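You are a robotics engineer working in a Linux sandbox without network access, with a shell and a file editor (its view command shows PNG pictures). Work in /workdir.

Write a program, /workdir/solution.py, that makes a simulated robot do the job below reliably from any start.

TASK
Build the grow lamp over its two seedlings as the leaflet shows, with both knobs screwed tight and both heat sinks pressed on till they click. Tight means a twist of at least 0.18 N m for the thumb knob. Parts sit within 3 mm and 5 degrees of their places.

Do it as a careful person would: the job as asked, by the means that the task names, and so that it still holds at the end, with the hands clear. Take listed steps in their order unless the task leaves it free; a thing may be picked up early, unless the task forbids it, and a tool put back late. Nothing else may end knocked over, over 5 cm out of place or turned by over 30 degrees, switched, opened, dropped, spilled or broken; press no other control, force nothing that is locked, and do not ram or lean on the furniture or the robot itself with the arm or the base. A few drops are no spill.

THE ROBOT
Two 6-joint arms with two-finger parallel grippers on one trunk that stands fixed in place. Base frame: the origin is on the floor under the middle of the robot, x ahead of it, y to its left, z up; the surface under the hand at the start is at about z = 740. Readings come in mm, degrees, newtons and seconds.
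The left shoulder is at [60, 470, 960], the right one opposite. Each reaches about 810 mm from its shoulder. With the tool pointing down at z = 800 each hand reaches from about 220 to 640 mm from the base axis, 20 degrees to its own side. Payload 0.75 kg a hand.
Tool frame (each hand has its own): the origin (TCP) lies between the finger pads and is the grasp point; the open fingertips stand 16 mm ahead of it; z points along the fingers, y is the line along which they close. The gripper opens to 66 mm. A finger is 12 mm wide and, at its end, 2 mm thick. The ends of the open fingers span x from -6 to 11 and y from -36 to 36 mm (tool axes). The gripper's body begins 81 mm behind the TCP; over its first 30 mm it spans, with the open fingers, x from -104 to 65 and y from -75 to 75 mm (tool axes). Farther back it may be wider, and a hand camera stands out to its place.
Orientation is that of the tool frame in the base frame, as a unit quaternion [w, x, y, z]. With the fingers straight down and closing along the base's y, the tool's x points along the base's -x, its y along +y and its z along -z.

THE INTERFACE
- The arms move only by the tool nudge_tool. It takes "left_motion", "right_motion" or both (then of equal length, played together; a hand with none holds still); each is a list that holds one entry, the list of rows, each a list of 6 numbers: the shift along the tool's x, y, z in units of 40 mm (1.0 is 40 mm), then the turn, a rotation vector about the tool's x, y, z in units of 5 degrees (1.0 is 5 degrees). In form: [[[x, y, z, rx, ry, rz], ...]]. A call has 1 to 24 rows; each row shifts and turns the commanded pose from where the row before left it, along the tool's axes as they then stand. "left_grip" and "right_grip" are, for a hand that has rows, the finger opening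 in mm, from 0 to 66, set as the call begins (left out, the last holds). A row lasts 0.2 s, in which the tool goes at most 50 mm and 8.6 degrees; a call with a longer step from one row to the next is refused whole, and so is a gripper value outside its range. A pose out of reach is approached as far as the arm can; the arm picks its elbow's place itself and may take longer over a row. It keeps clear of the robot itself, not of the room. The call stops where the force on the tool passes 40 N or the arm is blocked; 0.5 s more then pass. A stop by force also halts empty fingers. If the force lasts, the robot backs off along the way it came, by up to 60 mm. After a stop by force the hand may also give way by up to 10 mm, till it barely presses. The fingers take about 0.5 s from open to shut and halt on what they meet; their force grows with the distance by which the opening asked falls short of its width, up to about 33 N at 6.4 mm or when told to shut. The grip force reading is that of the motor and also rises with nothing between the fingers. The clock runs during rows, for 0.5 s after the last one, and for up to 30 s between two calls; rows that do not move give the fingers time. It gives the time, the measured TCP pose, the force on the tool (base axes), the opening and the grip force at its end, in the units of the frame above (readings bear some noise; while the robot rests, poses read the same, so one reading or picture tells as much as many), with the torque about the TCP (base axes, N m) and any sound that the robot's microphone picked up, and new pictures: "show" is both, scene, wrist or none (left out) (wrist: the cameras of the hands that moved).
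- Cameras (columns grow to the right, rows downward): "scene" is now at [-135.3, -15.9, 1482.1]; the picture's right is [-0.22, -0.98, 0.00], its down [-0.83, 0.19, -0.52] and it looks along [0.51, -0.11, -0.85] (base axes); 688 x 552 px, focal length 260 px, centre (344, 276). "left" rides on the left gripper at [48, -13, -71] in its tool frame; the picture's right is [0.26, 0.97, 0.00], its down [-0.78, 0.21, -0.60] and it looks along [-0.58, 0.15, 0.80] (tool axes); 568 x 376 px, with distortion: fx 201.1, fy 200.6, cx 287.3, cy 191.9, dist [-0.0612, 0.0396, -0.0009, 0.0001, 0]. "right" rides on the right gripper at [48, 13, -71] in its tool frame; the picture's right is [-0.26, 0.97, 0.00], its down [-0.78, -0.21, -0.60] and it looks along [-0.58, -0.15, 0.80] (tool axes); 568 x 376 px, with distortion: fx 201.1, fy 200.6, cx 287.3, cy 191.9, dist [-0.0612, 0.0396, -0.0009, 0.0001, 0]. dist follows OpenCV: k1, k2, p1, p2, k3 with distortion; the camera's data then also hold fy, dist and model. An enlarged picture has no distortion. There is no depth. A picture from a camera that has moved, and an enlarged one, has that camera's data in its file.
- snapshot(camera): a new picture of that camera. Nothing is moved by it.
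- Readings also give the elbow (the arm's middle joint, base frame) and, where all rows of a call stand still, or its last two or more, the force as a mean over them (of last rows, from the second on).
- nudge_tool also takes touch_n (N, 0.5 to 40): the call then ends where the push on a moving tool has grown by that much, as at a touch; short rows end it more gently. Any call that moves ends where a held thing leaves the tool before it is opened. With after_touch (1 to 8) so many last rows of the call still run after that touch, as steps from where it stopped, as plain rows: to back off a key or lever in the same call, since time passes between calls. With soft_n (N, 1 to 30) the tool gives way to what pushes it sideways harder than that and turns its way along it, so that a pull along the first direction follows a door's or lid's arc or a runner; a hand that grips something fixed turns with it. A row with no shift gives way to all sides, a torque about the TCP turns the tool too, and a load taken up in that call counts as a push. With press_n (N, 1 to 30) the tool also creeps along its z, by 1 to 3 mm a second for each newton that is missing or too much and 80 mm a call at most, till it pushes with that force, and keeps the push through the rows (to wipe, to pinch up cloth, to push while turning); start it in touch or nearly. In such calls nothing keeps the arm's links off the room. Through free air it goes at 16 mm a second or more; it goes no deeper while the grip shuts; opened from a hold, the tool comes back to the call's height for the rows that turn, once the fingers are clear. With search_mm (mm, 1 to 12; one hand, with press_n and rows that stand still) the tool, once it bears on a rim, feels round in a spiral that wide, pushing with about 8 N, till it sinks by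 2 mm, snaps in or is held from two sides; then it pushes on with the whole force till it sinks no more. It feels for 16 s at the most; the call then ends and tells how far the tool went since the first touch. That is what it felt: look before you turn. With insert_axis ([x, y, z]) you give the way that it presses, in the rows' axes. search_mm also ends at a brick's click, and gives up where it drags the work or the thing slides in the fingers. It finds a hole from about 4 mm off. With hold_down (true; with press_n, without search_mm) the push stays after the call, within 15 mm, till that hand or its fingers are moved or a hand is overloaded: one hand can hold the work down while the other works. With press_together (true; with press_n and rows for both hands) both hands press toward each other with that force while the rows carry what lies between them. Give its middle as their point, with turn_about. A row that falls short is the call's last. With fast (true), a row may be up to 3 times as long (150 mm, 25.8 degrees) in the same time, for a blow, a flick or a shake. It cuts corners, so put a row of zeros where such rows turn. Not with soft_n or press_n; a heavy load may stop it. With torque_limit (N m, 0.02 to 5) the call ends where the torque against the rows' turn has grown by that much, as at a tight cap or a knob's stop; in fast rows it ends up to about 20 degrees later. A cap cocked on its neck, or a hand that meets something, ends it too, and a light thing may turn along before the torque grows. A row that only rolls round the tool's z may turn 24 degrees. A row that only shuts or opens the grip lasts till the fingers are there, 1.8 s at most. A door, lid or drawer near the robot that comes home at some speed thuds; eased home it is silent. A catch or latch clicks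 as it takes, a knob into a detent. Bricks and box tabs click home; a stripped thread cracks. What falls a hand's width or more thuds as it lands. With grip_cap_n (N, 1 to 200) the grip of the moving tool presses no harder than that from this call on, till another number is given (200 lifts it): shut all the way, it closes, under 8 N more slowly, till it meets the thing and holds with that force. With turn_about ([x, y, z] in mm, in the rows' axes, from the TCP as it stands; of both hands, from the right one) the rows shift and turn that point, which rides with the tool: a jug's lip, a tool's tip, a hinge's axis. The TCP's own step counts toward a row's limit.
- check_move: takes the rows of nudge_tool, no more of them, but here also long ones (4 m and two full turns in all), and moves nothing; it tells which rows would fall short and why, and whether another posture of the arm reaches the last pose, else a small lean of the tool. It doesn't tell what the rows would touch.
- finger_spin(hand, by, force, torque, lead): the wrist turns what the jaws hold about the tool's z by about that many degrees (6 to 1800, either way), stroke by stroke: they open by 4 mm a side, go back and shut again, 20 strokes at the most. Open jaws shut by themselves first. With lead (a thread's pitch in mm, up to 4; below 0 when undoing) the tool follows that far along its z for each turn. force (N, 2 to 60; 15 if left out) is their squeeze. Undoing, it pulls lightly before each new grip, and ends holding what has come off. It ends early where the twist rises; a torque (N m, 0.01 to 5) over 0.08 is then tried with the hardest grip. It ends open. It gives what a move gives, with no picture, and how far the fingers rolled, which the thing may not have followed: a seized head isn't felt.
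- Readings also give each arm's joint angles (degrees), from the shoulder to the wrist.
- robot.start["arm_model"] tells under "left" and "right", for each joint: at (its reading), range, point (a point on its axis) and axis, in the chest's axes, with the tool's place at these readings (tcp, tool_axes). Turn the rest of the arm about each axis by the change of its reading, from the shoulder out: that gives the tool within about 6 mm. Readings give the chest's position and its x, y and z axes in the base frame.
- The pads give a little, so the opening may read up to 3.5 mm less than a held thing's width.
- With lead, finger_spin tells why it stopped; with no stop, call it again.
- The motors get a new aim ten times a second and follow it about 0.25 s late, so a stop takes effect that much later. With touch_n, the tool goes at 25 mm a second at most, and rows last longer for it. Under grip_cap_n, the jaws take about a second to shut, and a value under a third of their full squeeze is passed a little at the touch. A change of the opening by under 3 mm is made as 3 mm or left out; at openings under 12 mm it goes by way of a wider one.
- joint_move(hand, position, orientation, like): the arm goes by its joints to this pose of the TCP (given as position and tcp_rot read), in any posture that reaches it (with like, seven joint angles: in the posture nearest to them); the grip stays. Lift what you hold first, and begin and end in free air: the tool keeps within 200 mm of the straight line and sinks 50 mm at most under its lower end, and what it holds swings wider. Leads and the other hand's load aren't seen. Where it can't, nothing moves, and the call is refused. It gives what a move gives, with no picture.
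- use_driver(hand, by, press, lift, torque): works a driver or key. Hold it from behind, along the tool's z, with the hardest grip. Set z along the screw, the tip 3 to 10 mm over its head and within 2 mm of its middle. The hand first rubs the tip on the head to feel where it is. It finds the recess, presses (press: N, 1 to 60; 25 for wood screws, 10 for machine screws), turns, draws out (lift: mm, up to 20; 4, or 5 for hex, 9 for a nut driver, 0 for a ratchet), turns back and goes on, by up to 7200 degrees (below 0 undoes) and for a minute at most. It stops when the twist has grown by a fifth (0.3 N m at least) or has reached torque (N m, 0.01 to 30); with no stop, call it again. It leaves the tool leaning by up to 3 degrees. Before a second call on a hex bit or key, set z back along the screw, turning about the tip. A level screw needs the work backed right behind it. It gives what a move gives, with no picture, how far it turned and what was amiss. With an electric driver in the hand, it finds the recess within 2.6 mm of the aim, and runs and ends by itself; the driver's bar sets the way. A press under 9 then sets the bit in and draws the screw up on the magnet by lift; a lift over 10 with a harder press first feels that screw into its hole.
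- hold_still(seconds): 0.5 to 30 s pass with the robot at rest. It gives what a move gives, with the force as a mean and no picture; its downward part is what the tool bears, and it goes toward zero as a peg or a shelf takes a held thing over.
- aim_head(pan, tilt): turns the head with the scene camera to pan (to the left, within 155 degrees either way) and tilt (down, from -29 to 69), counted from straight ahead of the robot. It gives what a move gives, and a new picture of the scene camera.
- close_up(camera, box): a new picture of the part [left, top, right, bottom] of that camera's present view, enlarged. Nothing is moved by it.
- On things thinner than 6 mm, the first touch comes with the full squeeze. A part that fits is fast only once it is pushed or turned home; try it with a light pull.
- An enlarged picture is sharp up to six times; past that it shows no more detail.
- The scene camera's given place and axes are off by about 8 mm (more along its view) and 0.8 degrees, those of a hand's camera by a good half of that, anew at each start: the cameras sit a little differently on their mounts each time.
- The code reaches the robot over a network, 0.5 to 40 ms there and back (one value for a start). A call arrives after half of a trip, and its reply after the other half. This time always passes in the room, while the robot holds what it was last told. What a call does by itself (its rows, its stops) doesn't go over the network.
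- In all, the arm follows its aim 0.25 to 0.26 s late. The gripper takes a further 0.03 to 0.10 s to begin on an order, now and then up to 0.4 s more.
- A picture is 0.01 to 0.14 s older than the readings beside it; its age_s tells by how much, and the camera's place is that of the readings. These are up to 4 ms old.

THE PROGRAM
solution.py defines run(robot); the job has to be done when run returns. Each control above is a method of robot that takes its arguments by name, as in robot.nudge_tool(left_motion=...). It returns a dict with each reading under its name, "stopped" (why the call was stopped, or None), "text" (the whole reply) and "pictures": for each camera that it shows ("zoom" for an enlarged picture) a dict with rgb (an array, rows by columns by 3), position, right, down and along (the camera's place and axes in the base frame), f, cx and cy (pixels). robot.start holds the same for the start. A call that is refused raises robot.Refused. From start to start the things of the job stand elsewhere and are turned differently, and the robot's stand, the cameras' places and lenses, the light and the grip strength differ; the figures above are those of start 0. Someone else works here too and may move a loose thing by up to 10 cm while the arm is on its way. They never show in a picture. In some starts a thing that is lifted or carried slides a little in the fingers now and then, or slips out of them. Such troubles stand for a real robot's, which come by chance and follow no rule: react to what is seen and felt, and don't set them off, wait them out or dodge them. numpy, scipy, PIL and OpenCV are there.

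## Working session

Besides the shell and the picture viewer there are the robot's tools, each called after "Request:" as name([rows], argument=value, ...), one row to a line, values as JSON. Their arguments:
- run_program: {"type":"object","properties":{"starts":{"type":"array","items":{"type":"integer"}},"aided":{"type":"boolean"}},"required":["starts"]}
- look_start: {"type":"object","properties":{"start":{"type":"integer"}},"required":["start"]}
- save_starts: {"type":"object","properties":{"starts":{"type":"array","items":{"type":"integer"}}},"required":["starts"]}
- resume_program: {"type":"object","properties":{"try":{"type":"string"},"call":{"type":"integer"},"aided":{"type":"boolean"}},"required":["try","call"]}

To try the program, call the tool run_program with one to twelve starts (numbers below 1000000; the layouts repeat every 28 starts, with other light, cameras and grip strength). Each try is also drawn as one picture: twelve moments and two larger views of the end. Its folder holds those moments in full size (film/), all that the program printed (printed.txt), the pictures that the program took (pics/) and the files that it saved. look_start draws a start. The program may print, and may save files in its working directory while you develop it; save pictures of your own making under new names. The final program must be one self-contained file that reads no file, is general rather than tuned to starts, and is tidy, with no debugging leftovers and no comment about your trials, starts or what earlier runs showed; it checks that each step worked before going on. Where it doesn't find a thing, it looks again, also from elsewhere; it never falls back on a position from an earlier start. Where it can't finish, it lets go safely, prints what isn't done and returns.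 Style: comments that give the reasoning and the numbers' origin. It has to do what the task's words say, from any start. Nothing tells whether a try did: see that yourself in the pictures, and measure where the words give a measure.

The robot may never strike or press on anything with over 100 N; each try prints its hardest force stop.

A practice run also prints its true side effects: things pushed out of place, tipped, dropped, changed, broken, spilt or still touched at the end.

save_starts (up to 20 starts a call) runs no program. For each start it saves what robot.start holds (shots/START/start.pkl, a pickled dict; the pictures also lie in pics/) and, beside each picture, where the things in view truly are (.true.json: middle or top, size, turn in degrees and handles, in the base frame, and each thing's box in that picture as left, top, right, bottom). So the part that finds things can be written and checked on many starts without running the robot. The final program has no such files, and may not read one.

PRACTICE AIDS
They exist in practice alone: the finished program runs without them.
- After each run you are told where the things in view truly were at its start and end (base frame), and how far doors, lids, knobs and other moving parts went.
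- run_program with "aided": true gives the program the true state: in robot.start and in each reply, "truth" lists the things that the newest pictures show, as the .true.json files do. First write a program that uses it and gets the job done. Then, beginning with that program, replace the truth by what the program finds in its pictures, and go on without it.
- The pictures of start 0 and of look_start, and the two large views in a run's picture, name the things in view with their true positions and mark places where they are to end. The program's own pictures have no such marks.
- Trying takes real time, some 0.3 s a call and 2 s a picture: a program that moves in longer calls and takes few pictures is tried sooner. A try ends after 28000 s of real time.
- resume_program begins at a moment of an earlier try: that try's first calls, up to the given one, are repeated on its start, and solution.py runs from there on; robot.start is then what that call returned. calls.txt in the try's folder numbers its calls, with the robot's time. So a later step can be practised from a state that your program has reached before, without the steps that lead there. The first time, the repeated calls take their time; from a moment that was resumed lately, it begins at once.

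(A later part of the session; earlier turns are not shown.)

```bash
cd /workdir; cat src/00_head.py src/10_shapes.py src/15_parts.py
```

```text
import copy
import itertools
import re

import cv2
import numpy as np
from scipy import ndimage
from scipy.optimize import least_squares
from scipy.spatial.transform import Rotation

inv = np.linalg.inv
norm = np.linalg.norm
TABLE = 740.0  # height of the work top (task text)
UP = np.array([0.0, 0.0, 1.0])


class Trouble(Exception):
    """A step did not work out."""


# ---------------------------------------------------------------- poses (mm, degrees)

def turn(vector):
    return cv2.Rodrigues(np.radians(np.asarray(vector, float)))[0]


def turn_of(rot):
    return np.degrees(Rotation.from_matrix(rot).as_rotvec())


def pose(at=(0, 0, 0), by=(0, 0, 0)):
    """4x4 pose from a position and a rotation (vector or matrix)."""
    m = np.eye(4)
    m[:3, :3] = by if np.ndim(by) == 2 else turn(by)
    m[:3, 3] = at
    return m


def apply(m, points):
    return np.asarray(points) @ m[:3, :3].T + m[:3, 3]


def shifted(m, by):
    return pose(by) @ m


def raised(m, height):
    return shifted(m, height * UP)


def yaw_of(m):
    return np.degrees(np.arctan2(m[1, 0], m[0, 0]))


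def tilt_of(m):
    return np.degrees(np.arccos(np.clip(m[2, 2], -1, 1)))


def upright(at, yaw=0.0):
    return pose(at, (0, 0, yaw))


def swivel(point, angle):
    """A turn about the upright line through a point."""
    return upright(point, angle) @ pose(-np.asarray(point))


def wrap(angle, period=360.0):
    return (angle + period / 2) % period - period / 2


def between(a, b, part):
    """The pose that part of the straight way from a to b."""
    return pose(a[:3, 3] + part * (b[:3, 3] - a[:3, 3]),
                turn(part * turn_of(b[:3, :3] @ a[:3, :3].T)) @ a[:3, :3])


def span_of(a, b):
    """The length of that way; a degree of turn counts as 5 mm."""
    return max(norm(b[:3, 3] - a[:3, 3]), 5 * norm(turn_of(a[:3, :3].T @ b[:3, :3])))


def tool_pose(at, heading=0.0, lean=0.0):
    """Fingers down, then leant towards heading; they close level, across the heading.

    The hand camera looks along the heading. With a positive lean it hangs under the fingers.
    """
    return pose(at, turn((0, 0, heading)) @ turn((0, 180 - lean, 0)))


# ---------------------------------------------------------------- shapes

# In Lab: the direction in which each colour differs from the table and the other parts.
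BLACK, WHITE, GREEN, BLUE = (-1, 0, 0), (0.6, 0, -0.8), (-0.3, -0.95, 0), (-0.5, 0, -0.87)
PINK, CLAY, WOOD, STEEL = (0, 0.87, -0.5), (-0.45, 0.85, 0.25), (-0.7, 0.3, 0.65), (0, 0, 0)


class Edges:
    """Edge samples: place, direction, outward direction, expected colour step, weight."""

    def __init__(self, table):
        self.table = table
        self.at, self.along, self.out, self.hue = (table[:, i:i + 3] for i in (0, 3, 6, 9))
        self.weight = table[:, 12]

    def only(self, keep):
        return Edges(self.table[keep])


class Solid:
    """A profile swept round an upright axis, or round a rectangle of half sizes core.

    The profile runs counter-clockwise in (radius, height). Each point carries the weight of its ring of
    edges where that is an outline and where it is a crease, and that of the side edges up to the next point.
    lobes is the height of eight waves round it; bevel is how much its rounded corners lack.
    """

    def __init__(self, hue, profile, at=(0, 0), core=None, spacing=2.5, lobes=0.0, bevel=0.0):
        self.hue, self.at, self.core = hue, np.array([*at, 0.0]), core
        self.spacing, self.lobes, self.bevel = spacing, lobes, bevel
        self.profile = np.array([[*point, 0, 0, 0][:5] for point in profile], float)
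        self.corner = self.profile[:, :2].min(0) - 0.2
        cells = np.round((self.profile[:, :2] - self.corner) * 10).astype(np.int32)
        filled = cv2.fillPoly(np.zeros(cells.max(0)[::-1] + 3, np.uint8), [cells], 1)
        self.filled = cv2.erode(filled, np.ones((3, 3), np.uint8)) > 0
        self.hull = np.vstack([self.ring(r, z)[0] + self.at for r, z in self.profile[:, :2] if r > 0])

    def radius(self, points):
        x, y = points[..., 0] - self.at[0], points[..., 1] - self.at[1]
        if self.core is None:
            return np.hypot(x, y) - (self.lobes and self.lobes * np.cos(8 * np.arctan2(y, x)))
        return np.maximum(np.maximum(np.abs(x) - self.core[0], np.abs(y) - self.core[1]), 0)

    def contains(self, points):
        rows, columns = self.filled.shape
        r = np.clip((np.maximum(self.radius(points), 0.2) - self.corner[0]) * 10 + 0.5, 0, columns - 1)
        z = np.clip((points[..., 2] - self.corner[1]) * 10 + 0.5, 0, rows - 1)
        return self.filled[z.astype(int), r.astype(int)]

    def ring(self, r, z):
        """Points round the solid and the level outward direction at each."""
        if self.core is None:
            angle = np.linspace(0, 2 * np.pi, max(12, int(2 * np.pi * r / self.spacing)), endpoint=False)
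            out = np.column_stack([np.cos(angle), np.sin(angle), 0 * angle])
            points = (r + self.lobes * np.cos(8 * angle))[:, None] * out + z * UP
            out = np.cross(np.roll(points, -1, 0) - np.roll(points, 1, 0), UP) if self.lobes else out
            return points, out / norm(out, axis=1)[:, None]
        points, outs = [], []
        for axis, sign in itertools.product((0, 1), (-1, 1)):
            half = self.core[1 - axis] + r
            count = max(3, int(2 * half / self.spacing))
            out = np.tile(sign * np.eye(3)[axis], (count, 1))
            points.append((self.core[axis] + r) * out + z * UP
                          + np.outer(np.linspace(-half, half, count + 2)[1:-1], np.eye(3)[1 - axis]))
            outs.append(out)
        return np.vstack(points), np.vstack(outs)

    def edges(self, eye):
        """Rows of edge samples that face the eye; an edge is an outline where only one of its faces does."""
        eye, rows = eye - self.at, [np.zeros((0, 13))]

        def add(points, along, first, second, outline, crease):
            facing = sum(((eye - points) * face).sum(1) > 0 for face in (first, second))
            weight = np.choose(facing, [0, outline, crease])
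            rows.append(np.column_stack([points + self.at, along + 0 * points, first + second + 0 * points,
                                         np.outer(facing == 1, self.hue), weight])[weight > 0])

        run = np.roll(self.profile[:, :2], -1, 0) - self.profile[:, :2]
        normals = run[:, ::-1] * (1, -1) / norm(run, axis=1)[:, None]
        for i, (r, z, outline, crease, side) in enumerate(self.profile):
            (nr, nz), (dr, dz) = normals[i], run[i]
            if outline or crease:
                points, out = self.ring(r, z)
                add(points, np.cross(UP, out), normals[i - 1, 0] * out + normals[i - 1, 1] * UP, nr * out + nz * UP,
                    outline, crease)
            if not side:
                continue
            part = np.linspace(0, 1, max(2, int(norm(run[i]) / self.spacing)) + 2)[1:-1, None]
            if self.core is not None:
                for sx, sy in itertools.product((-1, 1), (-1, 1)):
                    out = np.array([sx, sy, 0])
                    points = out * (*self.core, 0) + (r + part * dr - self.bevel) * out + (z + part * dz) * UP
                    add(points, dr * out + dz * UP, np.array([sx * nr, 0, nz]), np.array([0, sy * nr, nz]), side,
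                        0.3 * side)
                continue
            grazing = (r - nz * (eye[2] - z) / nr) / np.hypot(*eye[:2])
            for sign in (-1, 1) if abs(grazing) < 0.9 else ():
                angle = np.arctan2(eye[1], eye[0]) + sign * np.arccos(grazing)
                out = np.array([np.cos(angle), np.sin(angle), 0])
                row = np.r_[dr * out + dz * UP, nr * out + nz * UP, self.hue, side]
                rows.append(np.column_stack([self.at + (r + part * dr) * out + (z + part * dz) * UP,
                                             np.tile(row, (len(part), 1))]))
        return np.vstack(rows)


class Shape:
    """Solids with upright bores (x, y, radius) through them. The origin is the middle of the foot."""

    def __init__(self, *solids, bores=()):
        self.solids, self.bores = solids, bores
        self.hull = np.vstack([solid.hull for solid in solids])
        self.low, self.high = self.hull.min(0) - 0.5, self.hull.max(0) + 0.5

    def contains(self, points, hue=None):
        inside = np.zeros(points.shape[:-1], bool)
        for solid in self.solids:
            if hue is None or solid.hue == hue:
                inside |= solid.contains(points)
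        for x, y, r in self.bores:
            inside &= np.hypot(points[..., 0] - x, points[..., 1] - y) > r + 0.1
        return inside

    def hides(self, points, eye, hue=None, sign=1):
        """Whether the shape lies on the way from each point to the eye (sign -1: behind the point)."""
        ray = sign * (eye - points) / norm(eye - points, axis=1)[:, None] + 1e-9
        ends = np.sort([(self.low - points) / ray, (self.high - points) / ray], axis=0)
        enter, leave = np.maximum(ends[0].max(1), 0.8), ends[1].min(1)
        hit = enter < leave
        depth = enter[hit, None] + np.outer((leave - enter)[hit], np.linspace(0, 1, 40) ** 1.5)
        hit[hit] = self.contains(points[hit, None] + depth[..., None] * ray[hit, None], hue).any(1)
        return hit

    def edges(self, eye):
        tables = []
        for solid in self.solids:
            edges = Edges(solid.edges(eye))
            # An outline that lies over more of the same colour is only a crease.
            own = edges.hue.any(1) & self.hides(edges.at + 0.5 * edges.out, eye, solid.hue, -1)
            edges.hue[own] = 0
            edges.weight[own] *= 0.4
            tables.append(edges.table)
        edges = Edges(np.vstack(tables))
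        return edges.only(~self.hides(edges.at + 0.1 * edges.out, eye))



# ---------------------------------------------------------------- the parts (sizes measured in close-ups)

HOLE, STUD = 52.0, 118.0  # from the lamp's middle to its big holes and to its posts
PLATE, SHOULDER, POST_TOP, BAR_TOP = 14.5, 140.0, 164.0, 14.0


class Kind:
    """A sort of part: its shape, and how it is gripped.

    symmetry is the turn that leaves it looking the same (0: round); keyed says that its turn counts at its
    place. tip is the lowest height on it that the fingertips may go to; headings and offsets list the grips.
    """

    def __init__(self, name, shape, symmetry=0, keyed=False, width=0.0, tip=0.0, headings=range(0, 360, 15),
                 offsets=(0,), force=200, bulk=None):
        self.name, self.shape, self.symmetry, self.keyed = name, shape, symmetry, keyed
        self.width, self.tip, self.headings, self.offsets, self.force = width, tip, headings, offsets, force
        self.bulk = [solid.hull for solid in shape.solids + ((bulk,) if bulk else ())]
        self.height = max(hull[:, 2].max() for hull in self.bulk)
        self.opening = min(66.0, width + 20)
        self.per_mm = np.degrees(1 / max(shape.high[0], 25))  # the turn that moves its ends by 1 mm
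        self.surround = 35 if name == "bar" else shape.high[0] * 1.25 + 15  # how much round its place is looked at

    def grip(self, heading, lean, offset=0.0):
        """The tool's pose in the part's frame. The pads bear 9 mm ahead of the TCP and end 16 mm ahead of it."""
        c, s = np.cos(np.radians(lean)), np.sin(np.radians(lean))
        return upright((0, 0, 0), heading) @ tool_pose((-offset - 9 * s, 0, self.tip + 16 * c + 6 * s), 0, lean)


BASE = Kind("base", Shape(
    Solid(WHITE, [(0, 0), (3.6, 0), (6, 2.4, .4), (6, PLATE - 2.4, .4), (3.6, PLATE, .4), (0, PLATE)],
          core=(130, 44), spacing=6),
    Solid(WHITE, [(5.8, 14), (9, 14), (9, 20.5, .2, .2), (5.8, 20.5, .2, .3)], core=(90, 33), spacing=6),
    *[Solid(BLACK, [(10.3, 10), (14.3, 10), (14.3, PLATE, 1, 1, 1), (14.3, 38, 1, .5), (12.3, 38, 0, .3),
                    (10.3, 36, 0, .3)], (x, 0), (0, 0)) for x in (-STUD, STUD)]), 180)

SAUCER = Kind("saucer", Shape(
    Solid(GREEN, [(0, 0), (7.3, 0), (8, 1, 1), (8, 12.2, 1), (7.2, 13, 1), (5.3, 13, 0, .3), (5.3, 2.5), (0, 2.5)],
          core=(87, 30), spacing=4),
    *[Solid(GREEN, [(21.4, 2.5, 0, .2), (24, 2.5, 0, .2), (24, 12.5, .7, .7), (21.4, 12.5, .7, .7)], (x, 0))
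      for x in (-HOLE, HOLE)],
    Solid(GREEN, [(0, 2.5), (6, 2.5), (6, 33.3, .4, .3), (0, 34)], core=(0, 9.5))),
    180, True, width=12, tip=14, headings=(90, 270))

# Only the pot is fitted in pictures, but its leaves take room. It is thin plastic, so the grip is capped.
POT = Kind("pot", Shape(
    Solid(CLAY, [(0, 0), (20.1, 0, 1, 0, 1), (24.3, 38.5), (26.2, 38.5, 1, .3, 1), (26.2, 50.5, 1, .5),
                 (24.1, 50.5, 0, 1), (24.1, 46), (0, 46)])),
    width=52.4, tip=33, force=15, bulk=Solid(GREEN, [(0, 50), (30, 50), (30, 80), (0, 80)]))

POST = Kind("post", Shape(
    Solid(STEEL, [(0, 0), (9.7, .3, 1, .5), (10, 1, 0, 0, .5), (10, SHOULDER - 1), (9.7, SHOULDER - .3, 1, .5),
                  (9, SHOULDER), (0, SHOULDER)], core=(0, 0), bevel=0.28),
    Solid(STEEL, [(0, SHOULDER), (3.9, SHOULDER, 0, 0, .5), (3.9, 162, .3, 0, .5), (2.95, POST_TOP, 1, .5),
                  (0, POST_TOP)], spacing=1.2)),
    90, True, width=20, tip=105, headings=(0, 90, 180, 270))

HOLDER = Kind("post holder", Shape(
    Solid(WOOD, [(0, 0), (5, 0, 1), (5, 10, 1, .3), (0, 10)], core=(17, 53), spacing=4),
    *[Solid(WOOD, [(11.7, 9), (16.7, 9, 0, 0, .5), (16.7, 28, .5, .5), (11.7, 28, 0, .7)], (0, y), (0, 0))
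      for y in (-33, 33)]), 180)

BAR_BORES = [(sign * x, 0, r) for sign in (-1, 1) for x, r in ((HOLE, 18.2), (STUD, 4.2))]
BAR = Kind("bar", Shape(
    Solid(WHITE, [(0, 0), (5, 0, .7, 0, .5), (5, BAR_TOP, .7, .3), (0, BAR_TOP)], core=(129, 21), spacing=5),
    *[Solid(WHITE, [(r, 0, .3, .3), (r + 2, 0), (r + 2, BAR_TOP), (r, BAR_TOP, 1, 1)], (x, y), spacing=1 + r / 12)
      for x, y, r in BAR_BORES], bores=BAR_BORES),
    180, True, width=52, tip=1.5, headings=(0, 180), offsets=(0, 30, 60, 90, 115))

KNOB = Kind("knob", Shape(
    Solid(BLACK, [(0, 0), (9, 0, 1, .5, 1), (9, 15), (0, 15)], spacing=1.5),
    Solid(BLACK, [(0, 13.5), (13.8, 13.5, 1, .2), (13.8, 24.8, 1, .2), (12.6, 26, 1, .2), (0, 26)],
          spacing=1.2, lobes=0.7)),
    45, width=28.5, tip=11)

SHADE = Kind("shade", Shape(
    Solid(BLACK, [(14, 0), (16.4, 0, 1), (17.9, 1.5, 1, 0, 1), (17.9, 26), (23, 26, 1, .2, 1), (23, 37, 1, .4),
                  (20, 37, 0, .2, 1), (20, 42.5, 1, .2), (18.5, 44, 1, .4), (14.5, 44, 0, .3), (13.3, 42.8, 0, .3),
                  (13.3, 36), (8.8, 36, .5, .3), (8.8, 26, .5, .3)])),
    width=46, tip=27.5)

MODULE = Kind("light module", Shape(
    Solid(PINK, [(0, 0), (12, 0, 1), (13, 1, 1, 0, 1), (13, 17, 1, .2), (12, 18, 1, .2), (9, 18, 0, 1),
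                 (6, 18, 0, 1), (3, 18, 0, 1), (0, 18)], spacing=2)),
    width=26, tip=9)

SINK = Kind("heat sink", Shape(
    Solid(BLUE, [(0, 17), (20.4, 17), (20.4, 0), (24, 0, 1, .5, 1), (24, 22, 1, .3), (0, 22)]),
    *[Solid(BLUE, [(0, 21), (1, 21, 0, 0, .3), (1, 31, .7, .4), (0, 31)], (6 * i, 0), (0, half - 1), spacing=3.5)
      for i, half in enumerate((14, 19.7, 22.6, 23.6, 22.6, 19.7, 14), -3)]),
    180, True, width=48, tip=4)

# Sections of one finger: z, x from and to, y from and to (outwards from its pad); tool axes.
FINGER = [(17, -6.5, 7.5, 0, 3), (-25, -17, 19, 1.5, 20), (-50, -24, 26, 3, 29), (-64, -28, 30, 4, 31)]


def finger_sections(gap, side):
    return np.array([[(x, side * (gap / 2 + y), z) for x in (x0, x1) for y in (y0, y1)]
                     for z, x0, x1, y0, y1 in FINGER], float)


def grid(*spans, pitch=14.0):
    """Points that fill a box."""
    return np.array(list(itertools.product(*[np.linspace(a, b, int(np.ceil((b - a) / pitch)) + 1) for a, b in spans])))


# The gripper behind its fingers, with some room to spare: finger rail, camera bracket, camera, motor.
BODY = np.vstack([grid((-36, 36), (-80, 80), (-74, -74)), grid((-24, 24), (-80, 80), (-112, -112)),
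                  grid((-109, -36), (-48, 48), (-76, -76)), grid((-109, -109), (-48, 48), (-140, -90)),
                  grid((40, 70), (-36, 36), (-60, -60)), grid((72, 72), (-36, 36), (-115, -74)),
                  grid((45, 45), (-42, 42), (-225, -120))])


def gripper_points(gap):
    corners = np.array([finger_sections(gap, side) for side in (-1, 1)])
    fingers = np.linspace(corners[:, :-1], corners[:, 1:], 4).reshape(-1, 3)
    return np.vstack([fingers - (0, 0, 1), BODY])


class Thing:
    """A part as last seen."""

    def __init__(self, kind, m):
        self.kind, self.pose = kind, m
        self.measured = self.fitted = False  # seen by a hand's camera; built in

    @property
    def at(self):
        return self.pose[:3, 3]
```

```bash
cd /workdir; sed -n '/CHECKPOINT s call 600/,$p' runs/017_start0/out.txt | cut -c1-260 | head -80
```

```text
 600  1018   CHECKPOINT s call 600
 601  1019   line z943.4 err [ 0.24 -0.89  0.28] [-0.04 -0.17 -0.05] F [4.6, 4.2, 3.6] 46.0
 601  1019   foot over seat 5.278164665437998 ([450.0, -94.0, 940.0], 90.0, 1)
 601  1019   TEXT []
 602  1020   line z940.4 err [0.08 0.43 2.78] [ 0.1  -0.3  -0.05] F [3.0, 1.1, 3.6] 46.0
 602  1020   foot over seat 4.777263996229067 ([450.0, -93.0, 940.0], 90.0, 1)
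 602  1020   TEXT []
 603  1021   line z937.4 err [-0.48  0.75  3.51] [ 0.13 -0.04  0.21] F [-0.2, -0.4, 2.2] 46.0
 603  1021   foot over seat 2.5053407454264516 ([449.0, -93.0, 937.0], 90.0, 1)
 603  1021   TEXT []
 604  1023   line z934.4 err [1.88 0.32 4.56] [ 0.12 -0.57 -0.2 ] F [8.7, 9.9, 13.2] 46.0
 604  1023   foot over seat 0.5581786704289016 ([451.0, -93.0, 936.0], 90.0, 0)
 604  1023   TEXT []
 605  1024   line z930.4 err [1.86 0.68 8.47] [ 0.6  -0.79  0.08] F [9.9, 9.9, 16.4] 46.0
 605  1024   foot over seat 0.4731474249816756 ([451.0, -93.0, 936.0], 90.0, 0)
 605  1024   TEXT []
 606  1026   line z926.4 err [ 2.14  0.86 12.37] [ 0.88 -1.02  0.01] F [9.1, 7.0, 19.3] 46.0
 606  1026   foot over seat 0.3723736231794419 ([451.0, -93.0, 935.0], 90.0, 0)
 606  1026   TEXT []
 607  1028   line z922.4 err [ 2.18  0.96 16.27] [ 1.15 -1.34 -0.09] F [-5.1, -5.4, 12.3] 46.0
 607  1028   foot over seat 0.26778614958664093 ([451.0, -93.0, 935.0], 91.0, 1)
 607  1028   TEXT []
 608  1031   line z918.4 err [ 2.57  1.12 20.25] [ 1.37 -1.6   0.18] F [5.5, 3.1, 19.7] 46.0
 608  1031   foot over seat 0.25211971366729813 ([452.0, -92.0, 935.0], 91.0, 1)
 608  1031   TEXT []
 609  1034   line z914.4 err [ 3.8   1.23 23.76] [ 1.71 -1.95  0.02] F [-2.5, -6.2, 19.7] 46.0
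 609  1034   foot over seat -0.2437264434545341 ([453.0, -92.0, 935.0], 91.0, 1)
 609  1034   TEXT []
 609  1034 let_go R heat sink
 611  1037   grip (66.0,) 65.8 0.0
 612  1039   line z977.7 err [-0.7  -0.45  0.49] [-0.03  0.04 -0.13] F [-11.5, -11.7, -5.1] 65.8
 613  1039   fit#36 heat sink 0.85 [454.08 -94.18 919.56] yaw 91.0 tilt 0.3 d [-0.2  3.1  0.4  1.7  1.7  1.4]
 613  1039 sits R heat sink[454 -94 920] place[453 -95 919] -> True
 613  1039 plan heat sink[ 475 -232  740] place[461   9 919] -> (11.00,R,(285,30,0),place[461   9 919],(105,30,0))
 613  1039 pick R heat sink[ 475 -232  740] (285,30,0)
 613  1039   TROUBLE the right arm finds no free way
 613  1039 END the right arm finds no free way
 613  1039 cpu 20
```

```bash
cd /workdir; cat src/20_vision.py src/30_arm.py
```

```text
# ---------------------------------------------------------------- pictures and outline fitting

SEEN = 0.45  # the share of an outline that must lie on edges; a wrong match gets about 0.3


def camera_pose(picture):
    u, _, v = np.linalg.svd(np.column_stack([picture["right"], picture["down"], picture["along"]]))
    return pose(picture["position"], u @ v)


def jogged(m, step, frame):
    """The pose m moved by a step (shifts, turns) given in that frame of the part."""
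    return m @ frame @ pose(step[:3], step[3:]) @ inv(frame)


class View:
    """An enlarged (so undistorted) picture, with the camera's pose and whatever blocks its sight."""

    def __init__(self, picture, camera):
        self.rgb = picture["rgb"]
        self.lab = cv2.cvtColor(self.rgb.astype(np.float32) / 255, cv2.COLOR_RGB2Lab)
        self.f = picture["f"]
        self.middle = np.array([picture["cx"], picture["cy"]]) - 0.5
        self.size = np.array(self.rgb.shape[1::-1])
        self.camera = camera
        self.blocked = np.zeros(self.rgb.shape[:2], np.uint8)

    def pixels(self, points, camera=None):
        seen = apply(inv(self.camera if camera is None else camera), points)
        return self.middle + self.f * seen[..., :2] / np.maximum(seen[..., 2:], 5.0)

    def block(self, corners):
        """Mark the picture of a convex body as not to be trusted."""
        hull = cv2.convexHull(np.clip(self.pixels(corners), -2e4, 2e4).astype(np.int32))
        cv2.fillConvexPoly(self.blocked, hull, 1)

    def open_at(self, uv):
        x, y = np.clip(np.round(uv), 0, self.size - 1).astype(int).T
        return (uv > 3).all(1) & (uv < self.size - 4).all(1) & (self.blocked[y, x] == 0)

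    def on_plane(self, uv, height):
        ray = self.camera[:3, :3] @ np.append((np.asarray(uv) - self.middle) / self.f, 1)
        return self.camera[:3, 3] + ray * (height - self.camera[2, 3]) / ray[2]

    def scale(self, point):
        """Pixels per mm at that point."""
        return self.f / max(apply(inv(self.camera), point)[2], 20.0)

    def outline(self, shape, m, others=()):
        """The edges of the shape at pose m that this view shows: samples, pixels, outward normals."""
        eye = self.camera[:3, 3]
        edges = shape.edges(apply(inv(m), eye))
        points = apply(m, edges.at)
        uv = self.pixels(points)
        keep = self.open_at(uv)
        for other, where in others:
            keep[keep] = ~other.hides(apply(inv(where), points[keep]), apply(inv(where), eye))
        edges, points, uv = edges.only(keep), points[keep], uv[keep]
        along = self.pixels(points + 0.05 * edges.along @ m[:3, :3].T) - uv
        normal = along[:, ::-1] * (1, -1) / (norm(along, axis=1)[:, None] + 1e-9)
        outward = self.pixels(points + 0.05 * edges.out @ m[:3, :3].T) - uv
        return edges, uv, normal * np.where((normal * outward).sum(1) < 0, -1, 1)[:, None]

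    def find_edges(self, edges, uv, normal, span):
        """Look span pixels either way along each normal; gives the offsets and strengths of the best steps."""
        steps = np.arange(-span - 2, span + 2.01, 0.5)
        profile = 0
        for aside in (-2, -1, 0, 1, 2):
            at = (uv + aside * normal[:, ::-1] * (1, -1))[:, None] + steps[:, None] * normal[:, None]
            profile = profile + cv2.remap(self.lab, at.astype(np.float32), None, cv2.INTER_LINEAR,
                                          borderMode=cv2.BORDER_REPLICATE) / 5
        change, steps = profile[:, :-4] - profile[:, 4:], steps[2:-2]
        # Against other things a part's colour says which way the step must go; a crease may go either way.
        strength = np.where(edges.hue.any(1)[:, None], np.maximum((change * edges.hue[:, None]).sum(2), 0),
                            norm(change, axis=2))
        peak = np.zeros(strength.shape, bool)
        peak[:, 1:-1] = (strength[:, 1:-1] >= strength[:, 2:]) & (strength[:, 1:-1] > strength[:, :-2])
        best = np.clip((np.sqrt(strength) * peak * np.exp(-(steps / span) ** 2)).argmax(1), 1, len(steps) - 2)
        a, b, c = (strength[np.arange(len(uv)), best + k] for k in (-1, 0, 1))
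        offset = steps[best] + 0.25 * np.clip((a - c) / np.minimum(a - 2 * b + c, -1e-6), -2, 2)
        return offset, b * peak[np.arange(len(uv)), best]

    def search(self, shape, m, extent, others=(), frame=np.eye(4), budget=5000):
        """Try a grid of poses within extent of m (steps as in jogged); gives the best score and pose."""
        edges, uv, normal = self.outline(shape, m, others)
        if len(uv) < 8:
            return 0.0, m
        few = slice(None, None, len(uv) // 160 + 1)
        edges, uv, normal, extent = edges.only(few), uv[few], normal[few], np.array(extent, float)
        # The grid is as fine as the budget allows, and the picture is blurred to match it.
        travel = extent * [np.percentile(norm(self.pixels(apply(jogged(m, d, frame), edges.at)) - uv, axis=1), 80)
                           for d in np.eye(6)]
        pitch = 1.5
        while np.prod(2 * np.round(travel / pitch) + 1) > budget:
            pitch *= 1.15
        counts = np.round(travel / pitch).astype(int)
        grid = np.array(list(itertools.product(*[np.arange(-n, n + 1) / max(n, 1) for n in counts])))
        moves = grid * extent
        turned = apply(inv(frame), edges.at) @ Rotation.from_rotvec(-moves[:, 3:], degrees=True).as_matrix()
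        shrink = max(1.0, pitch / 2)
        small = cv2.resize(cv2.GaussianBlur(self.lab, (0, 0), 0.45 * pitch), None, fx=1 / shrink, fy=1 / shrink)
        gx, gy = (cv2.Sobel(small, cv2.CV_32F, dx, 1 - dx) * pitch / shrink / 6 for dx in (1, 0))
        cells = np.clip((self.pixels(apply(m @ frame, turned + moves[:, None, :3])) + 0.5) / shrink, 0,
                        np.array(small.shape[1::-1]) - 1).astype(int)
        score = np.zeros(len(moves))
        for i, ((c, s), hue, weight) in enumerate(zip(normal, edges.hue, edges.weight)):
            x, y = gx[cells[:, i, 1], cells[:, i, 0]], gy[cells[:, i, 1], cells[:, i, 0]]
            step = np.maximum(-(c * x + s * y) @ hue, 0) if hue.any() else norm(c * x + s * y, axis=1)
            score += weight * np.tanh(np.maximum(step - norm(c * y - s * x, axis=1), 0) / 5)
        score *= (1 - 0.03 * (grid ** 2).sum(1)) / (edges.weight.sum() + 3)
        best = jogged(m, moves[score.argmax()], frame)
        if pitch > 3.5:
            return self.search(shape, best, extent * np.minimum(1.7 / np.maximum(counts, 1), 0.7), others, frame)
        return score.max(), best


def edge_weights(edges, offset, strength, span):
    """Faint edges and those far off the outline count for little."""
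    return edges.weight * np.clip(strength / 8, 0, 1) / (1 + (offset / (0.3 * span)) ** 2) ** 2


def fit(views, shape, start, freedom, spans=(2.5, 1.5, 1.0, 0.7), others=(), prior=None, frame=np.eye(4)):
    """Refine a pose till the shape's edges lie on those in the views.

    freedom is how far the pose may be from the prior (steps as in jogged), spans how far
    edges are sought in each round (mm). Gives the pose, the matched share of the outline and the covariance.
    """
    m, prior, stiffness = start, start if prior is None else prior, np.diag(1 / np.square(freedom, dtype=float))
    for span_mm in spans:
        found = []
        for view in views:
            edges, uv, normal = view.outline(shape, m, others)
            if len(uv):
                span = max(2.0, span_mm * view.scale(m[:3, 3]))
                offset, strength = view.find_edges(edges, uv, normal, span)
                found.append((view, edges, uv + offset[:, None] * normal, normal, strength, span))
        if not found:
            return m, 0.0, inv(stiffness)
        for _ in range(3):
            drift = inv(prior @ frame) @ m @ frame
            lhs, rhs = stiffness.copy(), -stiffness @ np.r_[drift[:3, 3], turn_of(drift[:3, :3])]
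            matched = total = 0
            for view, edges, target, normal, strength, span in found:
                miss = [((view.pixels(apply(jogged(m, d, frame), edges.at)) - target) * normal).sum(1)
                        for d in np.vstack([np.zeros(6), 0.01 * np.eye(6)])]
                slope = (np.column_stack(miss[1:]) - miss[0][:, None]) / 0.01
                # Neighbouring samples err alike, so each is taken as good to half a search span only.
                weight = edge_weights(edges, miss[0], strength, span) / (0.5 * span) ** 2
                lhs += slope.T @ (weight[:, None] * slope)
                rhs -= slope.T @ (weight * miss[0])
                matched += edges.weight[(np.abs(miss[0]) < 0.55 * span) & (strength > 2.5)].sum()
                total += edges.weight.sum()
            step = np.linalg.solve(lhs, rhs)
            m, share = jogged(m, step, frame), matched / (total + 3)
    return m, share, inv(lhs)



def locate(views, shape, m, extent, freedom, others=(), frame=np.eye(4)):
    """Search the first view within extent of m, then fit in all; gives what fit gives."""
    count = int(np.ceil(extent[5] / 12))  # the outline is worked out anew every 24 degrees
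    yaws = (np.arange(count) * 2 + 1 - count) * extent[5] / count if count else [0]
    extent = (*extent[:5], extent[5] / max(count, 1))
    _, start = max((views[0].search(shape, jogged(m, (0, 0, 0, 0, 0, yaw), frame), extent, others, frame)
                    for yaw in yaws), key=lambda found: found[0])
    # The prior keeps the height and tilt that are expected, at the place and turn that were found.
    drift = inv(m @ frame) @ start @ frame
    prior = jogged(m, (*drift[:2, 3], 0, 0, 0, yaw_of(drift)), frame)
    pixel = 1 / views[0].scale(start[:3, 3])
    return fit(views, shape, start, freedom, np.maximum((1.6, 1.1, 0.7, 0.6), np.array((6, 4, 3, 2.5)) * pixel),
               others, prior, frame)

# ---------------------------------------------------------------- the arms

UPPER_ARM, FOREARM, HAND = np.array([60.0, 0.0, 300.0]), 300.0, 199.8  # from arm_model
JOINT_LOW = np.array([-170, -100, 2, -170, -100, -170.0])  # arm_model's ranges, less a margin
JOINT_HIGH = np.array([170, 68, 172, 170, 120, 170.0])
STRETCH = 598.0  # shoulder to wrist; the links add up to 606, and the aim must be free to lead
# A sliding joint trails its aim by this much (degrees); the shoulder's share grows with the arm's reach.
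FRICTION = np.array([0.13, 0.0, 0.40, 0.22, 0.22, 0.18])
SHOULDER_FRICTION = 0.0022  # degrees per mm of reach
SLIP = np.array([0.05, 0.09, 0.10, 0.12, 0.12, 0.12])  # scatter of where a joint sticks again (degrees)


def about_y(angle):
    c, s = np.cos(np.radians(angle)), np.sin(np.radians(angle))
    return np.array([[c, 0, s], [0, 1, 0], [-s, 0, c]])


def about_z(angle):
    c, s = np.cos(np.radians(angle)), np.sin(np.radians(angle))
    return np.array([[c, -s, 0], [s, c, 0], [0, 0, 1]])


class Arm:
    """One arm. Poses given to it and read from it are true ones, with the joints' zero errors taken out.

    The controller's aim can't be read, so it is tracked here. Each joint trails that aim by its
    friction and sags a little; moves lead the aim by the one and learn the other as they go.
    """

    def __init__(self, rig, name):
        self.rig, self.name = rig, name
        self.sign = 1 if name == "right" else -1
        model = rig.robot.start["arm_model"][name]
        self.shoulder = np.array(model["point"][1]) + np.round(rig.robot.start["chest position"])
        self.zero = np.zeros(6)  # true joint angles less read ones
        self.bias = np.array([0, -0.4, 0.1, 0, -0.2, 0])  # aim less angle, friction aside
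        self.way = np.zeros(6)  # -1 to 1: which way each joint last slid
        self.read(rig.robot.start)
        self.aim = self.chain(self.q)[2]
        self.lens = rig.robot.start["pictures"][name]
        self.nominal_mount = inv(self.aim) @ camera_pose(self.lens)
        self.mount = self.nominal_mount
        self.opening = 66.0
        self.load, self.hold = None, None  # the thing in the fingers, and its pose in the tool's frame

    def chain(self, q):
        """Joint points, joint axes and tool pose at these angles."""
        s = self.sign
        swing = about_z(s * q[0])
        elbow = self.shoulder + swing @ about_y(q[1]) @ UPPER_ARM
        fore = swing @ about_y(q[1] + q[2])
        wrist = elbow + FOREARM * fore[:, 2]
        hand = fore @ about_z(s * q[3]) @ about_y(q[4])
        points = np.array([self.shoulder, self.shoulder, elbow, wrist, wrist, wrist])
        axes = np.array([s * UP, swing[:, 1], swing[:, 1], s * fore[:, 2], hand[:, 1], s * hand[:, 2]])
        return points, axes, pose(wrist + HAND * hand[:, 2], hand @ about_z(s * q[5]))

    def solve(self, m):
        """Joint angles for a pose, elbow up and wrist bent down; out of reach, the arm is stretched."""
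        x, y, z = m[:3, 3] - HAND * m[:3, 2] - self.shoulder
        upper, span = norm(UPPER_ARM), norm([x, y, z])
        bend = np.arccos(np.clip((span ** 2 - upper ** 2 - FOREARM ** 2) / (2 * upper * FOREARM), -1, 1))
        lift = np.arctan2(np.hypot(x, y), z) - np.arctan2(FOREARM * np.sin(bend), upper + FOREARM * np.cos(bend))
        crook = np.arctan2(UPPER_ARM[0], UPPER_ARM[2])
        swing, q1, q2 = np.degrees([np.arctan2(y, x), lift - crook, bend + crook])
        r = (about_z(swing) @ about_y(q1 + q2)).T @ m[:3, :3]
        q3, q4, q5 = np.degrees([np.arctan2(r[1, 2], r[0, 2]), np.arccos(np.clip(r[2, 2], -1, 1)),
                                 np.arctan2(r[2, 1], -r[2, 0])])
        return np.array([self.sign * swing, q1, q2, self.sign * q3, q4, self.sign * q5])

    def angles(self, m):
        """The read angles at which the tool truly stands at m."""
        return self.solve(m) - self.zero

    def true_pose(self, q):
        return self.chain(q + self.zero)[2]

    def slack(self, m):
        """How far inside its reach (mm) and joint ranges (degrees) the arm is at m; below 0 it can't."""
        if norm(m[:3, 3] - HAND * m[:3, 2] - self.shoulder) > STRETCH + 6:
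            return -10.0
        q = self.angles(m)
        span = norm(self.chain(q)[0][3] - self.shoulder)
        # The wrist is kept well bent and the forearm little rolled: a straight wrist flips over.
        return min(STRETCH - span, *(q - JOINT_LOW), *(JOINT_HIGH - q), q[4] - 15, 75 - abs(q[3]))

    def read(self, reply):
        """Fuse the readings of pose (0.1 mm, 0.12 degrees) and joints (0.1 degrees) into joint angles."""
        q = np.delete(np.array(reply[self.name + "_joint angles"], float), 2)
        w, x, y, z = reply[self.name + "_tcp_rot"]
        points, axes, m = self.chain(q)
        miss = np.r_[(reply[self.name + "_position"] - m[:3, 3]) / 0.1,
                     turn_of(Rotation.from_quat([x, y, z, w]).as_matrix() @ m[:3, :3].T) / 0.12, np.zeros(6)]
        slope = np.vstack([np.radians(np.cross(axes, m[:3, 3] - points).T) / 0.1, axes.T / 0.12, np.eye(6) / 0.1])
        self.q = q + np.linalg.lstsq(slope, miss, rcond=None)[0]
        self.gap = reply[self.name + "_finger_gap"]

    @property
    def tool(self):
        return self.true_pose(self.q)

    def send(self, aims, **options):
        """Play a list of aim poses as rows; ends at the first stop and tells why."""
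        longest = 126 if options.get("fast") else 42  # a row may turn by 8.6 degrees, a fast one three times that
        aims = [between(a, b, (i + 1) / count) for a, b in zip([self.aim] + aims, aims)
                for count in [int(span_of(a, b) / longest) + 1] for i in range(count)]
        for first in range(0, len(aims), 24):
            rows, before = [], self.aim
            for aim in aims[first:first + 24]:
                step = inv(before) @ aim
                rows.append([*map(float, step[:3, 3] / 40), *map(float, turn_of(step[:3, :3]) / 5)])
                before = aim
            reply = self.rig.call("nudge_tool", **{self.name + "_motion": [rows], self.name + "_grip": self.opening},
                                  **options)
            self.aim = before
            if reply["stopped"] or "out of reach" in reply["text"]:
                self.aim = self.chain(self.q)[2]
                return reply["stopped"] or "out of reach"
        return None

    def paced(self, path, pace):
        """The way through these joint angles cut into rows of up to pace mm, easing in and out."""
        path = np.array([self.q] + list(path))
        fine = np.vstack([path[:1]] + [np.linspace(a, b, int(np.abs(b - a).max() / 2) + 2)[1:]
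                                       for a, b in zip(path, path[1:])])
        poses = [self.chain(q)[2] for q in fine]
        way = np.cumsum([0] + [span_of(a, b) + 1e-6 for a, b in zip(poses, poses[1:])])
        steps = []
        while sum(steps) < way[-1]:
            count = len(steps) + 1
            steps = [min(pace, 4 * 2.2 ** i, 2.5 * 2.0 ** (count - 1 - i)) for i in range(count)]
        marks = np.cumsum(steps) * way[-1] / sum(steps)
        return np.column_stack([np.interp(marks, way, column) for column in fine.T])

    def follow(self, path, pace=30.0, free=True, rest=0, **options):
        """Go through a list of joint angles (with no pace, one a row). In free air the sag is learnt."""
        start, before, aims = self.q, self.q, []
        self.way *= 0.6  # a joint that is not needed is eased, or it would creep on
        for q in self.paced(path, pace) if pace else path:
            self.way = np.clip(self.way + (q - before) / 0.03, -1, 1)
            friction = FRICTION.copy()
            friction[1] = SHOULDER_FRICTION * norm((self.chain(q)[0][3] - self.shoulder)[:2])
            aims.append(self.chain(q + self.bias + self.way * friction)[2])
            before = q
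        stop = self.send(aims + aims[-1:] * rest, **options)
        if free and not stop:
            driven = (np.abs(self.way) > 0.9) & (np.abs(before - start) > 0.02)
            self.bias += 0.8 * driven * np.clip(before - self.q, -1, 1)
        return stop

    def line(self, goal, pace=15.0, **options):
        """Straight to a pose."""
        here = self.tool
        count = int(span_of(here, goal) / 10) + 1
        return self.follow([self.angles(between(here, goal, (i + 1) / count)) for i in range(count)], pace, **options)

    def settle(self, goal, point=(0, 0, 0), side=0.5, height=1.5, tilt=0.7, spin=1.0, tries=5):
        """Bring that point of the tool to where the goal pose has it, within these tolerances.

        Every joint that slides adds its own scatter, so only those move that are worth it.
        """
        weight = 1 / np.array([side, side, height, tilt, tilt, spin])
        for left in range(tries, -1, -1):
            points, axes, here = self.chain(self.q + self.zero)
            miss = weight * np.r_[apply(goal, point) - apply(here, point), turn_of(goal[:3, :3] @ here[:3, :3].T)]
            worst = max(norm(miss[:2]), *np.abs(miss[2:]))
            if worst < 1 or not left:
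                return worst
            slope = weight[:, None] * np.vstack([np.radians(np.cross(axes, apply(here, point) - points).T), axes.T])
            options = []
            for used in list(itertools.product((0, 1), repeat=6))[1:]:
                part = slope * used
                step = np.linalg.solve(part.T @ part + 0.3 * np.eye(6), part.T @ miss)
                options.append((norm(miss - part @ step) ** 2 + 0.5 * norm(part * SLIP) ** 2, used, step))
            self.follow([self.q + min(options)[2]])

    def grip(self, opening, force=200, rows=1):
        self.opening = float(opening)
        self.send([self.aim] * rows, grip_cap_n=force)
        return self.gap
```

```bash
cd /workdir; cat src/40_rig.py src/60_job.py
```

```text
# ---------------------------------------------------------------- what stands on the table

CELL, MAP_CORNER, MAP_SIZE = 2.5, np.array([100.0, -800.0]), np.array([360, 640])
CRUISE = TABLE + 95  # long moves stay above any loose part (the pots are 80 high), wherever it may have got to


def cells_of(points):
    return np.clip((points[..., :2] - MAP_CORNER) / CELL + 0.5, 0, MAP_SIZE - 1).astype(np.int32)


def disc(radius):
    return cv2.getStructuringElement(cv2.MORPH_ELLIPSE, (2 * int(round(radius)) + 1,) * 2)


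class Ground:
    """A height map of the clutter and the given things, widened by a small margin and by a large one."""

    def __init__(self, clutter, things):
        tops = np.full(MAP_SIZE, TABLE, np.float32)
        hulls = [apply(thing.pose, hull) for thing in things for hull in thing.kind.bulk]
        for hull in sorted(hulls, key=lambda hull: hull[:, 2].max()):
            cv2.fillConvexPoly(tops, cv2.convexHull(cells_of(hull)[:, ::-1].copy()), float(hull[:, 2].max()))
        self.tops = np.maximum(tops, clutter)
        self.near, self.wide = (cv2.dilate(self.tops, disc(margin / CELL)) for margin in (2.5, 15))

    def headroom(self, points):
        """The least height of the points above the map, with the small margin and with the large one."""
        x, y = cells_of(points).T
        return (points[:, 2] - self.near[x, y]).min(), (points[:, 2] - self.wide[x, y]).min()


# ---------------------------------------------------------------- the robot as a whole

class Rig:
    """Both arms and the cameras, and what is known of the table."""

    def __init__(self, robot):
        self.robot, self.arms, self.things = robot, [], []
        self.arms = [Arm(self, name) for name in ("right", "left")]
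        self.clutter = np.full(MAP_SIZE, TABLE, np.float32)
        self.heard = ""

    def call(self, name, **arguments):
        reply = getattr(self.robot, name)(**arguments)
        if "left_position" in reply:
            self.heard += reply["text"]
            for arm in self.arms:
                arm.read(reply)
                if arm.load:
                    arm.load.pose = arm.tool @ arm.hold
        return reply

    def all(self, kind):
        return [thing for thing in self.things if thing.kind is kind]

    def ground(self, *without):
        held = [arm.load for arm in self.arms]
        return Ground(self.clutter, [thing for thing in self.things if thing not in without and thing not in held])

    # ------------------------------------------------------------ moving

    def body(self, arm, q, gap, load=True):
        """Points on the hand, its load and the forearm at these joint angles."""
        joints, _, tool = arm.chain(q + arm.zero)
        forearm = np.linspace(joints[3], joints[2], 14)[:, None] + grid((-36, 36), (-36, 36), (-42, -42), pitch=18)
        points = [apply(tool, gripper_points(gap)), forearm.reshape(-1, 3)]
        if load and arm.load:
            points.append(apply(tool @ arm.hold, arm.load.kind.shape.hull[::3]))
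        return np.vstack(points)

    def route(self, arm, goal):
        """Joint angles along a way to the goal: up, across as low as is safe, and down."""
        ground, ends = self.ground(), (arm.tool, goal)

        def aloft(m, height):
            m = raised(m, max(0, height - m[2, 3]))
            x, y, z = m[:3, 3] - HAND * m[:3, 2] - arm.shoulder
            excess = max(0, 1 - np.sqrt(STRETCH ** 2 - z ** 2) / np.hypot(x, y))
            return shifted(m, (-excess * x, -excess * y, 0))

        def headroom(path):
            return np.min([(*ground.headroom(points), points[:, 2].min())
                           for points in (self.body(arm, q, max(arm.gap, arm.opening)) for q in path)], axis=0)

        floor = CRUISE if norm((goal - ends[0])[:2, 3]) > 70 else TABLE
        allowed = min(0, *(headroom([arm.angles(m)])[0] for m in ends)) - 1
        lowest = min(m[2, 3] for m in ends)
        # A way round by the front of the table is taken only if it saves much height.
        for _, height, detour in sorted((height + 90 * detour, height, detour) for detour in (0, 1)
                                        for height in np.arange(lowest, 1160, 15)):
            up, down = ([arm.angles(aloft(m, z)) for z in np.linspace(m[2, 3], height, 9)] for m in ends)
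            marks = [up[-1], down[-1]]
            if detour:
                middle = arm.true_pose(np.mean(marks, axis=0))
                marks.insert(1, arm.angles(aloft(shifted(middle, (250 - middle[0, 3], 0, 0)), height)))
            across = [q for a, b in zip(marks, marks[1:])
                      for q in np.linspace(a, b, int(np.abs((b - a) * (1, 1, 1, .4, .4, .25)).max() / 1.5) + 2)]
            if all(wide > 12 and low > floor for _, wide, low in (headroom([q]) for q in across)) and \
                    headroom(up + down)[0] > allowed and all(arm.slack(arm.true_pose(q)) > -2 for q in marks):
                return up + across + down[::-1]
        raise Trouble(f"the {arm.name} arm finds no free way")

    def travel(self, arm, goal):
        for other in self.arms:
            if other is not arm:
                self.park(other)
        stop = arm.follow(self.route(arm, goal), 35)
        if stop:
            raise Trouble(f"the {arm.name} arm was stopped on its way: {stop}")

    def park(self, arm):
        """Out of the other arm's way and out of the head camera's sight of the parts."""
        spot = tool_pose((250, -arm.sign * 480, 1030))
        if norm(arm.tool[:3, 3] - spot[:3, 3]) > 30:
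            arm.follow(self.route(arm, spot), 40)

    # ------------------------------------------------------------ looking with a hand's camera

    def view(self, arm, points, margin=6.0):
        """An enlarged picture of these points and margin mm round them, with the fingers masked."""
        lens = arm.lens
        size = np.array(lens["rgb"].shape[1::-1])
        seen = apply(inv(arm.tool @ arm.mount), points)
        depth = np.maximum(seen[:, 2:], 20)
        low, high = (np.clip((lens["cx"], lens["cy"]) + lens["f"] * (seen[:, :2] + sign * margin) / depth, 0, size)
                     for sign in (-1, 1))
        low, high = low.min(0), high.max(0)
        half = size / 2 * max(1 / 6, *((high - low) / size))
        middle = np.clip((low + high) / 2, half, size - half)
        picture = self.call("close_up", camera=arm.name, box=[*map(float, middle - half), *map(float, middle + half)])
        picture = picture["pictures"]["zoom"]
        # The joints creep a little after a move, so their angles are taken from the picture's own data.
        q = arm.solve(camera_pose(picture) @ inv(arm.nominal_mount))
        view = self.masked(View(picture, arm.true_pose(q) @ arm.mount), arm, arm.true_pose(q))
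        view.q = q
        return view

    def masked(self, view, arm, tool):
        view.tool = tool
        for side in (-1, 1):
            sections = apply(tool, finger_sections(arm.gap, side))
            for pair in zip(sections, sections[1:]):
                view.block(np.vstack(pair))
        return view

    def others(self, thing):
        """The things that may stand in the way of a look at this one."""
        return [(other.kind.shape, other.pose) for other in self.things
                if other is not thing and norm((other.at - thing.at)[:2]) < 260]

    # ------------------------------------------------------------ calibration

    def vantages(self, arm, target, count):
        """Poses that see the target well, in postures as unlike each other as the room allows."""
        ground, found = self.ground(), []
        towards = np.degrees(np.arctan2(*(target - arm.shoulder)[1::-1]))
        for heading, lean, roll, distance in itertools.product(range(-80, 81, 20), (-10, 5, 20, 35), (-45, 0, 45),
                                                               (150, 210)):
            m = tool_pose(target, towards + heading, lean) @ pose(by=(0, 0, roll)) @ pose((-10, 0, -distance))
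            if arm.slack(m) > 3 and ground.headroom(self.body(arm, arm.angles(m), 66))[1] > 55:
                found.append(arm.angles(m))
        found = np.array(found)
        scaled = found / (found.std(0) + 1)
        chosen = [norm(scaled - scaled.mean(0), axis=1).argmin()]
        while len(chosen) < count:
            chosen.append(norm(scaled[:, None] - scaled[chosen], axis=2).min(1).argmax())
        order = chosen[:1] + sorted(chosen[1:], key=lambda i: found[i, 5])
        return [arm.true_pose(found[i]) for i in order]

    def calibrate(self, base):
        """Find the joints' zero errors and the cameras' true mounts from several looks at the base."""
        sights, first = {}, base.pose
        # Expected errors: the joints, the cameras (from the task's text), and the base as the head saw it.
        spread = np.array(([1, 1, 1, 2, 2, 2] + [3, 3, 3, .35, .35, .35]) * 2 + [20, 20, 2])
        x = np.zeros(27)

        def misfit(trial):
            for arm, own in zip(self.arms, trial[:24].reshape(2, 12)):
                arm.zero, arm.mount = own[:6], pose(own[6:9], own[9:]) @ arm.nominal_mount
            base.pose = first @ upright((*trial[24:26], 0), trial[26])
            misses = [trial / spread]
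            for (arm, view), (_, seen, whiten) in sights.items():
                drift = inv(arm.true_pose(view.q) @ arm.mount @ seen) @ base.pose
                misses.append(whiten @ np.r_[drift[:3, 3], turn_of(drift[:3, :3])])
            return np.concatenate(misses)

        def measure(arm, view, doubt):
            view.camera = arm.true_pose(view.q) @ arm.mount
            _, m = view.search(BASE.shape, base.pose, np.array((1, 1, .4, 0, 0, .2)) * doubt, self.others(base))
            m, share, cover = fit([view], BASE.shape, m, (20, 20, 20, 4, 4, 4), (7, 5, 3, 2, 1.3, 1)[2 * (doubt < 5):],
                                  self.others(base))
            if share > max(0.55, sights.get((arm, view), [0])[0] - 0.02):
                # The arm model itself is good to about 0.4 mm and 0.15 degrees.
                whiten = inv(np.linalg.cholesky(cover + np.diag([.16] * 3 + [.02] * 3)))
                sights[arm, view] = share, inv(view.camera) @ m, whiten
                x[:] = least_squares(misfit, x, x_scale=spread, loss="soft_l1", f_scale=2, max_nfev=12).x
                misfit(x)

        for arm in self.arms:
            views = []
            for m in self.vantages(arm, base.at + 15 * UP, 7):
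                self.travel(arm, m)
                doubt = (45, 15, 8)[min(sum(seer is arm for seer, _ in sights), 2)]
                views.append(self.view(arm, apply(base.pose, BASE.shape.hull), doubt))
                measure(arm, views[-1], doubt)
            # The first views were matched from a poor guess and may have caught on wrong edges.
            for view in views + views:
                measure(arm, view, 3)
            if sum(seer is arm for seer, _ in sights) < 4:
                raise Trouble(f"the {arm.name} hand's camera can't make out the base")
        return base.pose @ inv(first)


# ---------------------------------------------------------------- the job

class Builder(Handler):
    """Builds the lamp in the leaflet's order."""

    def mount(self, kind, place):
        """Fit one of the loose parts of this kind in the place, and check that it sits there."""
        for _ in range(10):
            loose = [thing for thing in self.all(kind) if not thing.fitted]
            (cost, arm, grip, target, end), thing = min(((self.plan(thing, place), thing) for thing in loose),
                                                        key=lambda option: option[0][0])
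            if cost == np.inf:
                raise Trouble(f"no grip reaches the {kind.name}")
            if not self.pick(arm, thing, grip):
                continue
            self.put(arm, target, end)
            self.let_go(arm, kind)
            if self.sits(arm, thing, target) and target is place:
                thing.fitted = True
                return thing
        raise Trouble(f"the {kind.name} is not in its place")

    def sits(self, arm, thing, place):
        if not self.sight(arm, thing, reach=4, spin=4, sink=6, tilt=3):
            raise Trouble(f"the {thing.kind.name} is not seen at its place")
        miss = inv(place.pose) @ thing.pose
        return norm(miss[:3, 3]) < 2.5 and tilt_of(miss) < 4

    def build(self):
        base = self.all(BASE)[0]
        sides = (1, -1)
        saucer = self.mount(SAUCER, Place(base, (0, 0, PLATE), 6))
        for side in sides:
            self.mount(POT, Place(saucer, (side * HOLE, 0, 2.5), 10))
        posts = [self.mount(POST, Place(base, (side * STUD, 0, PLATE), 38 - PLATE)) for side in sides]
        bar = self.mount(BAR, Studs(posts))
```

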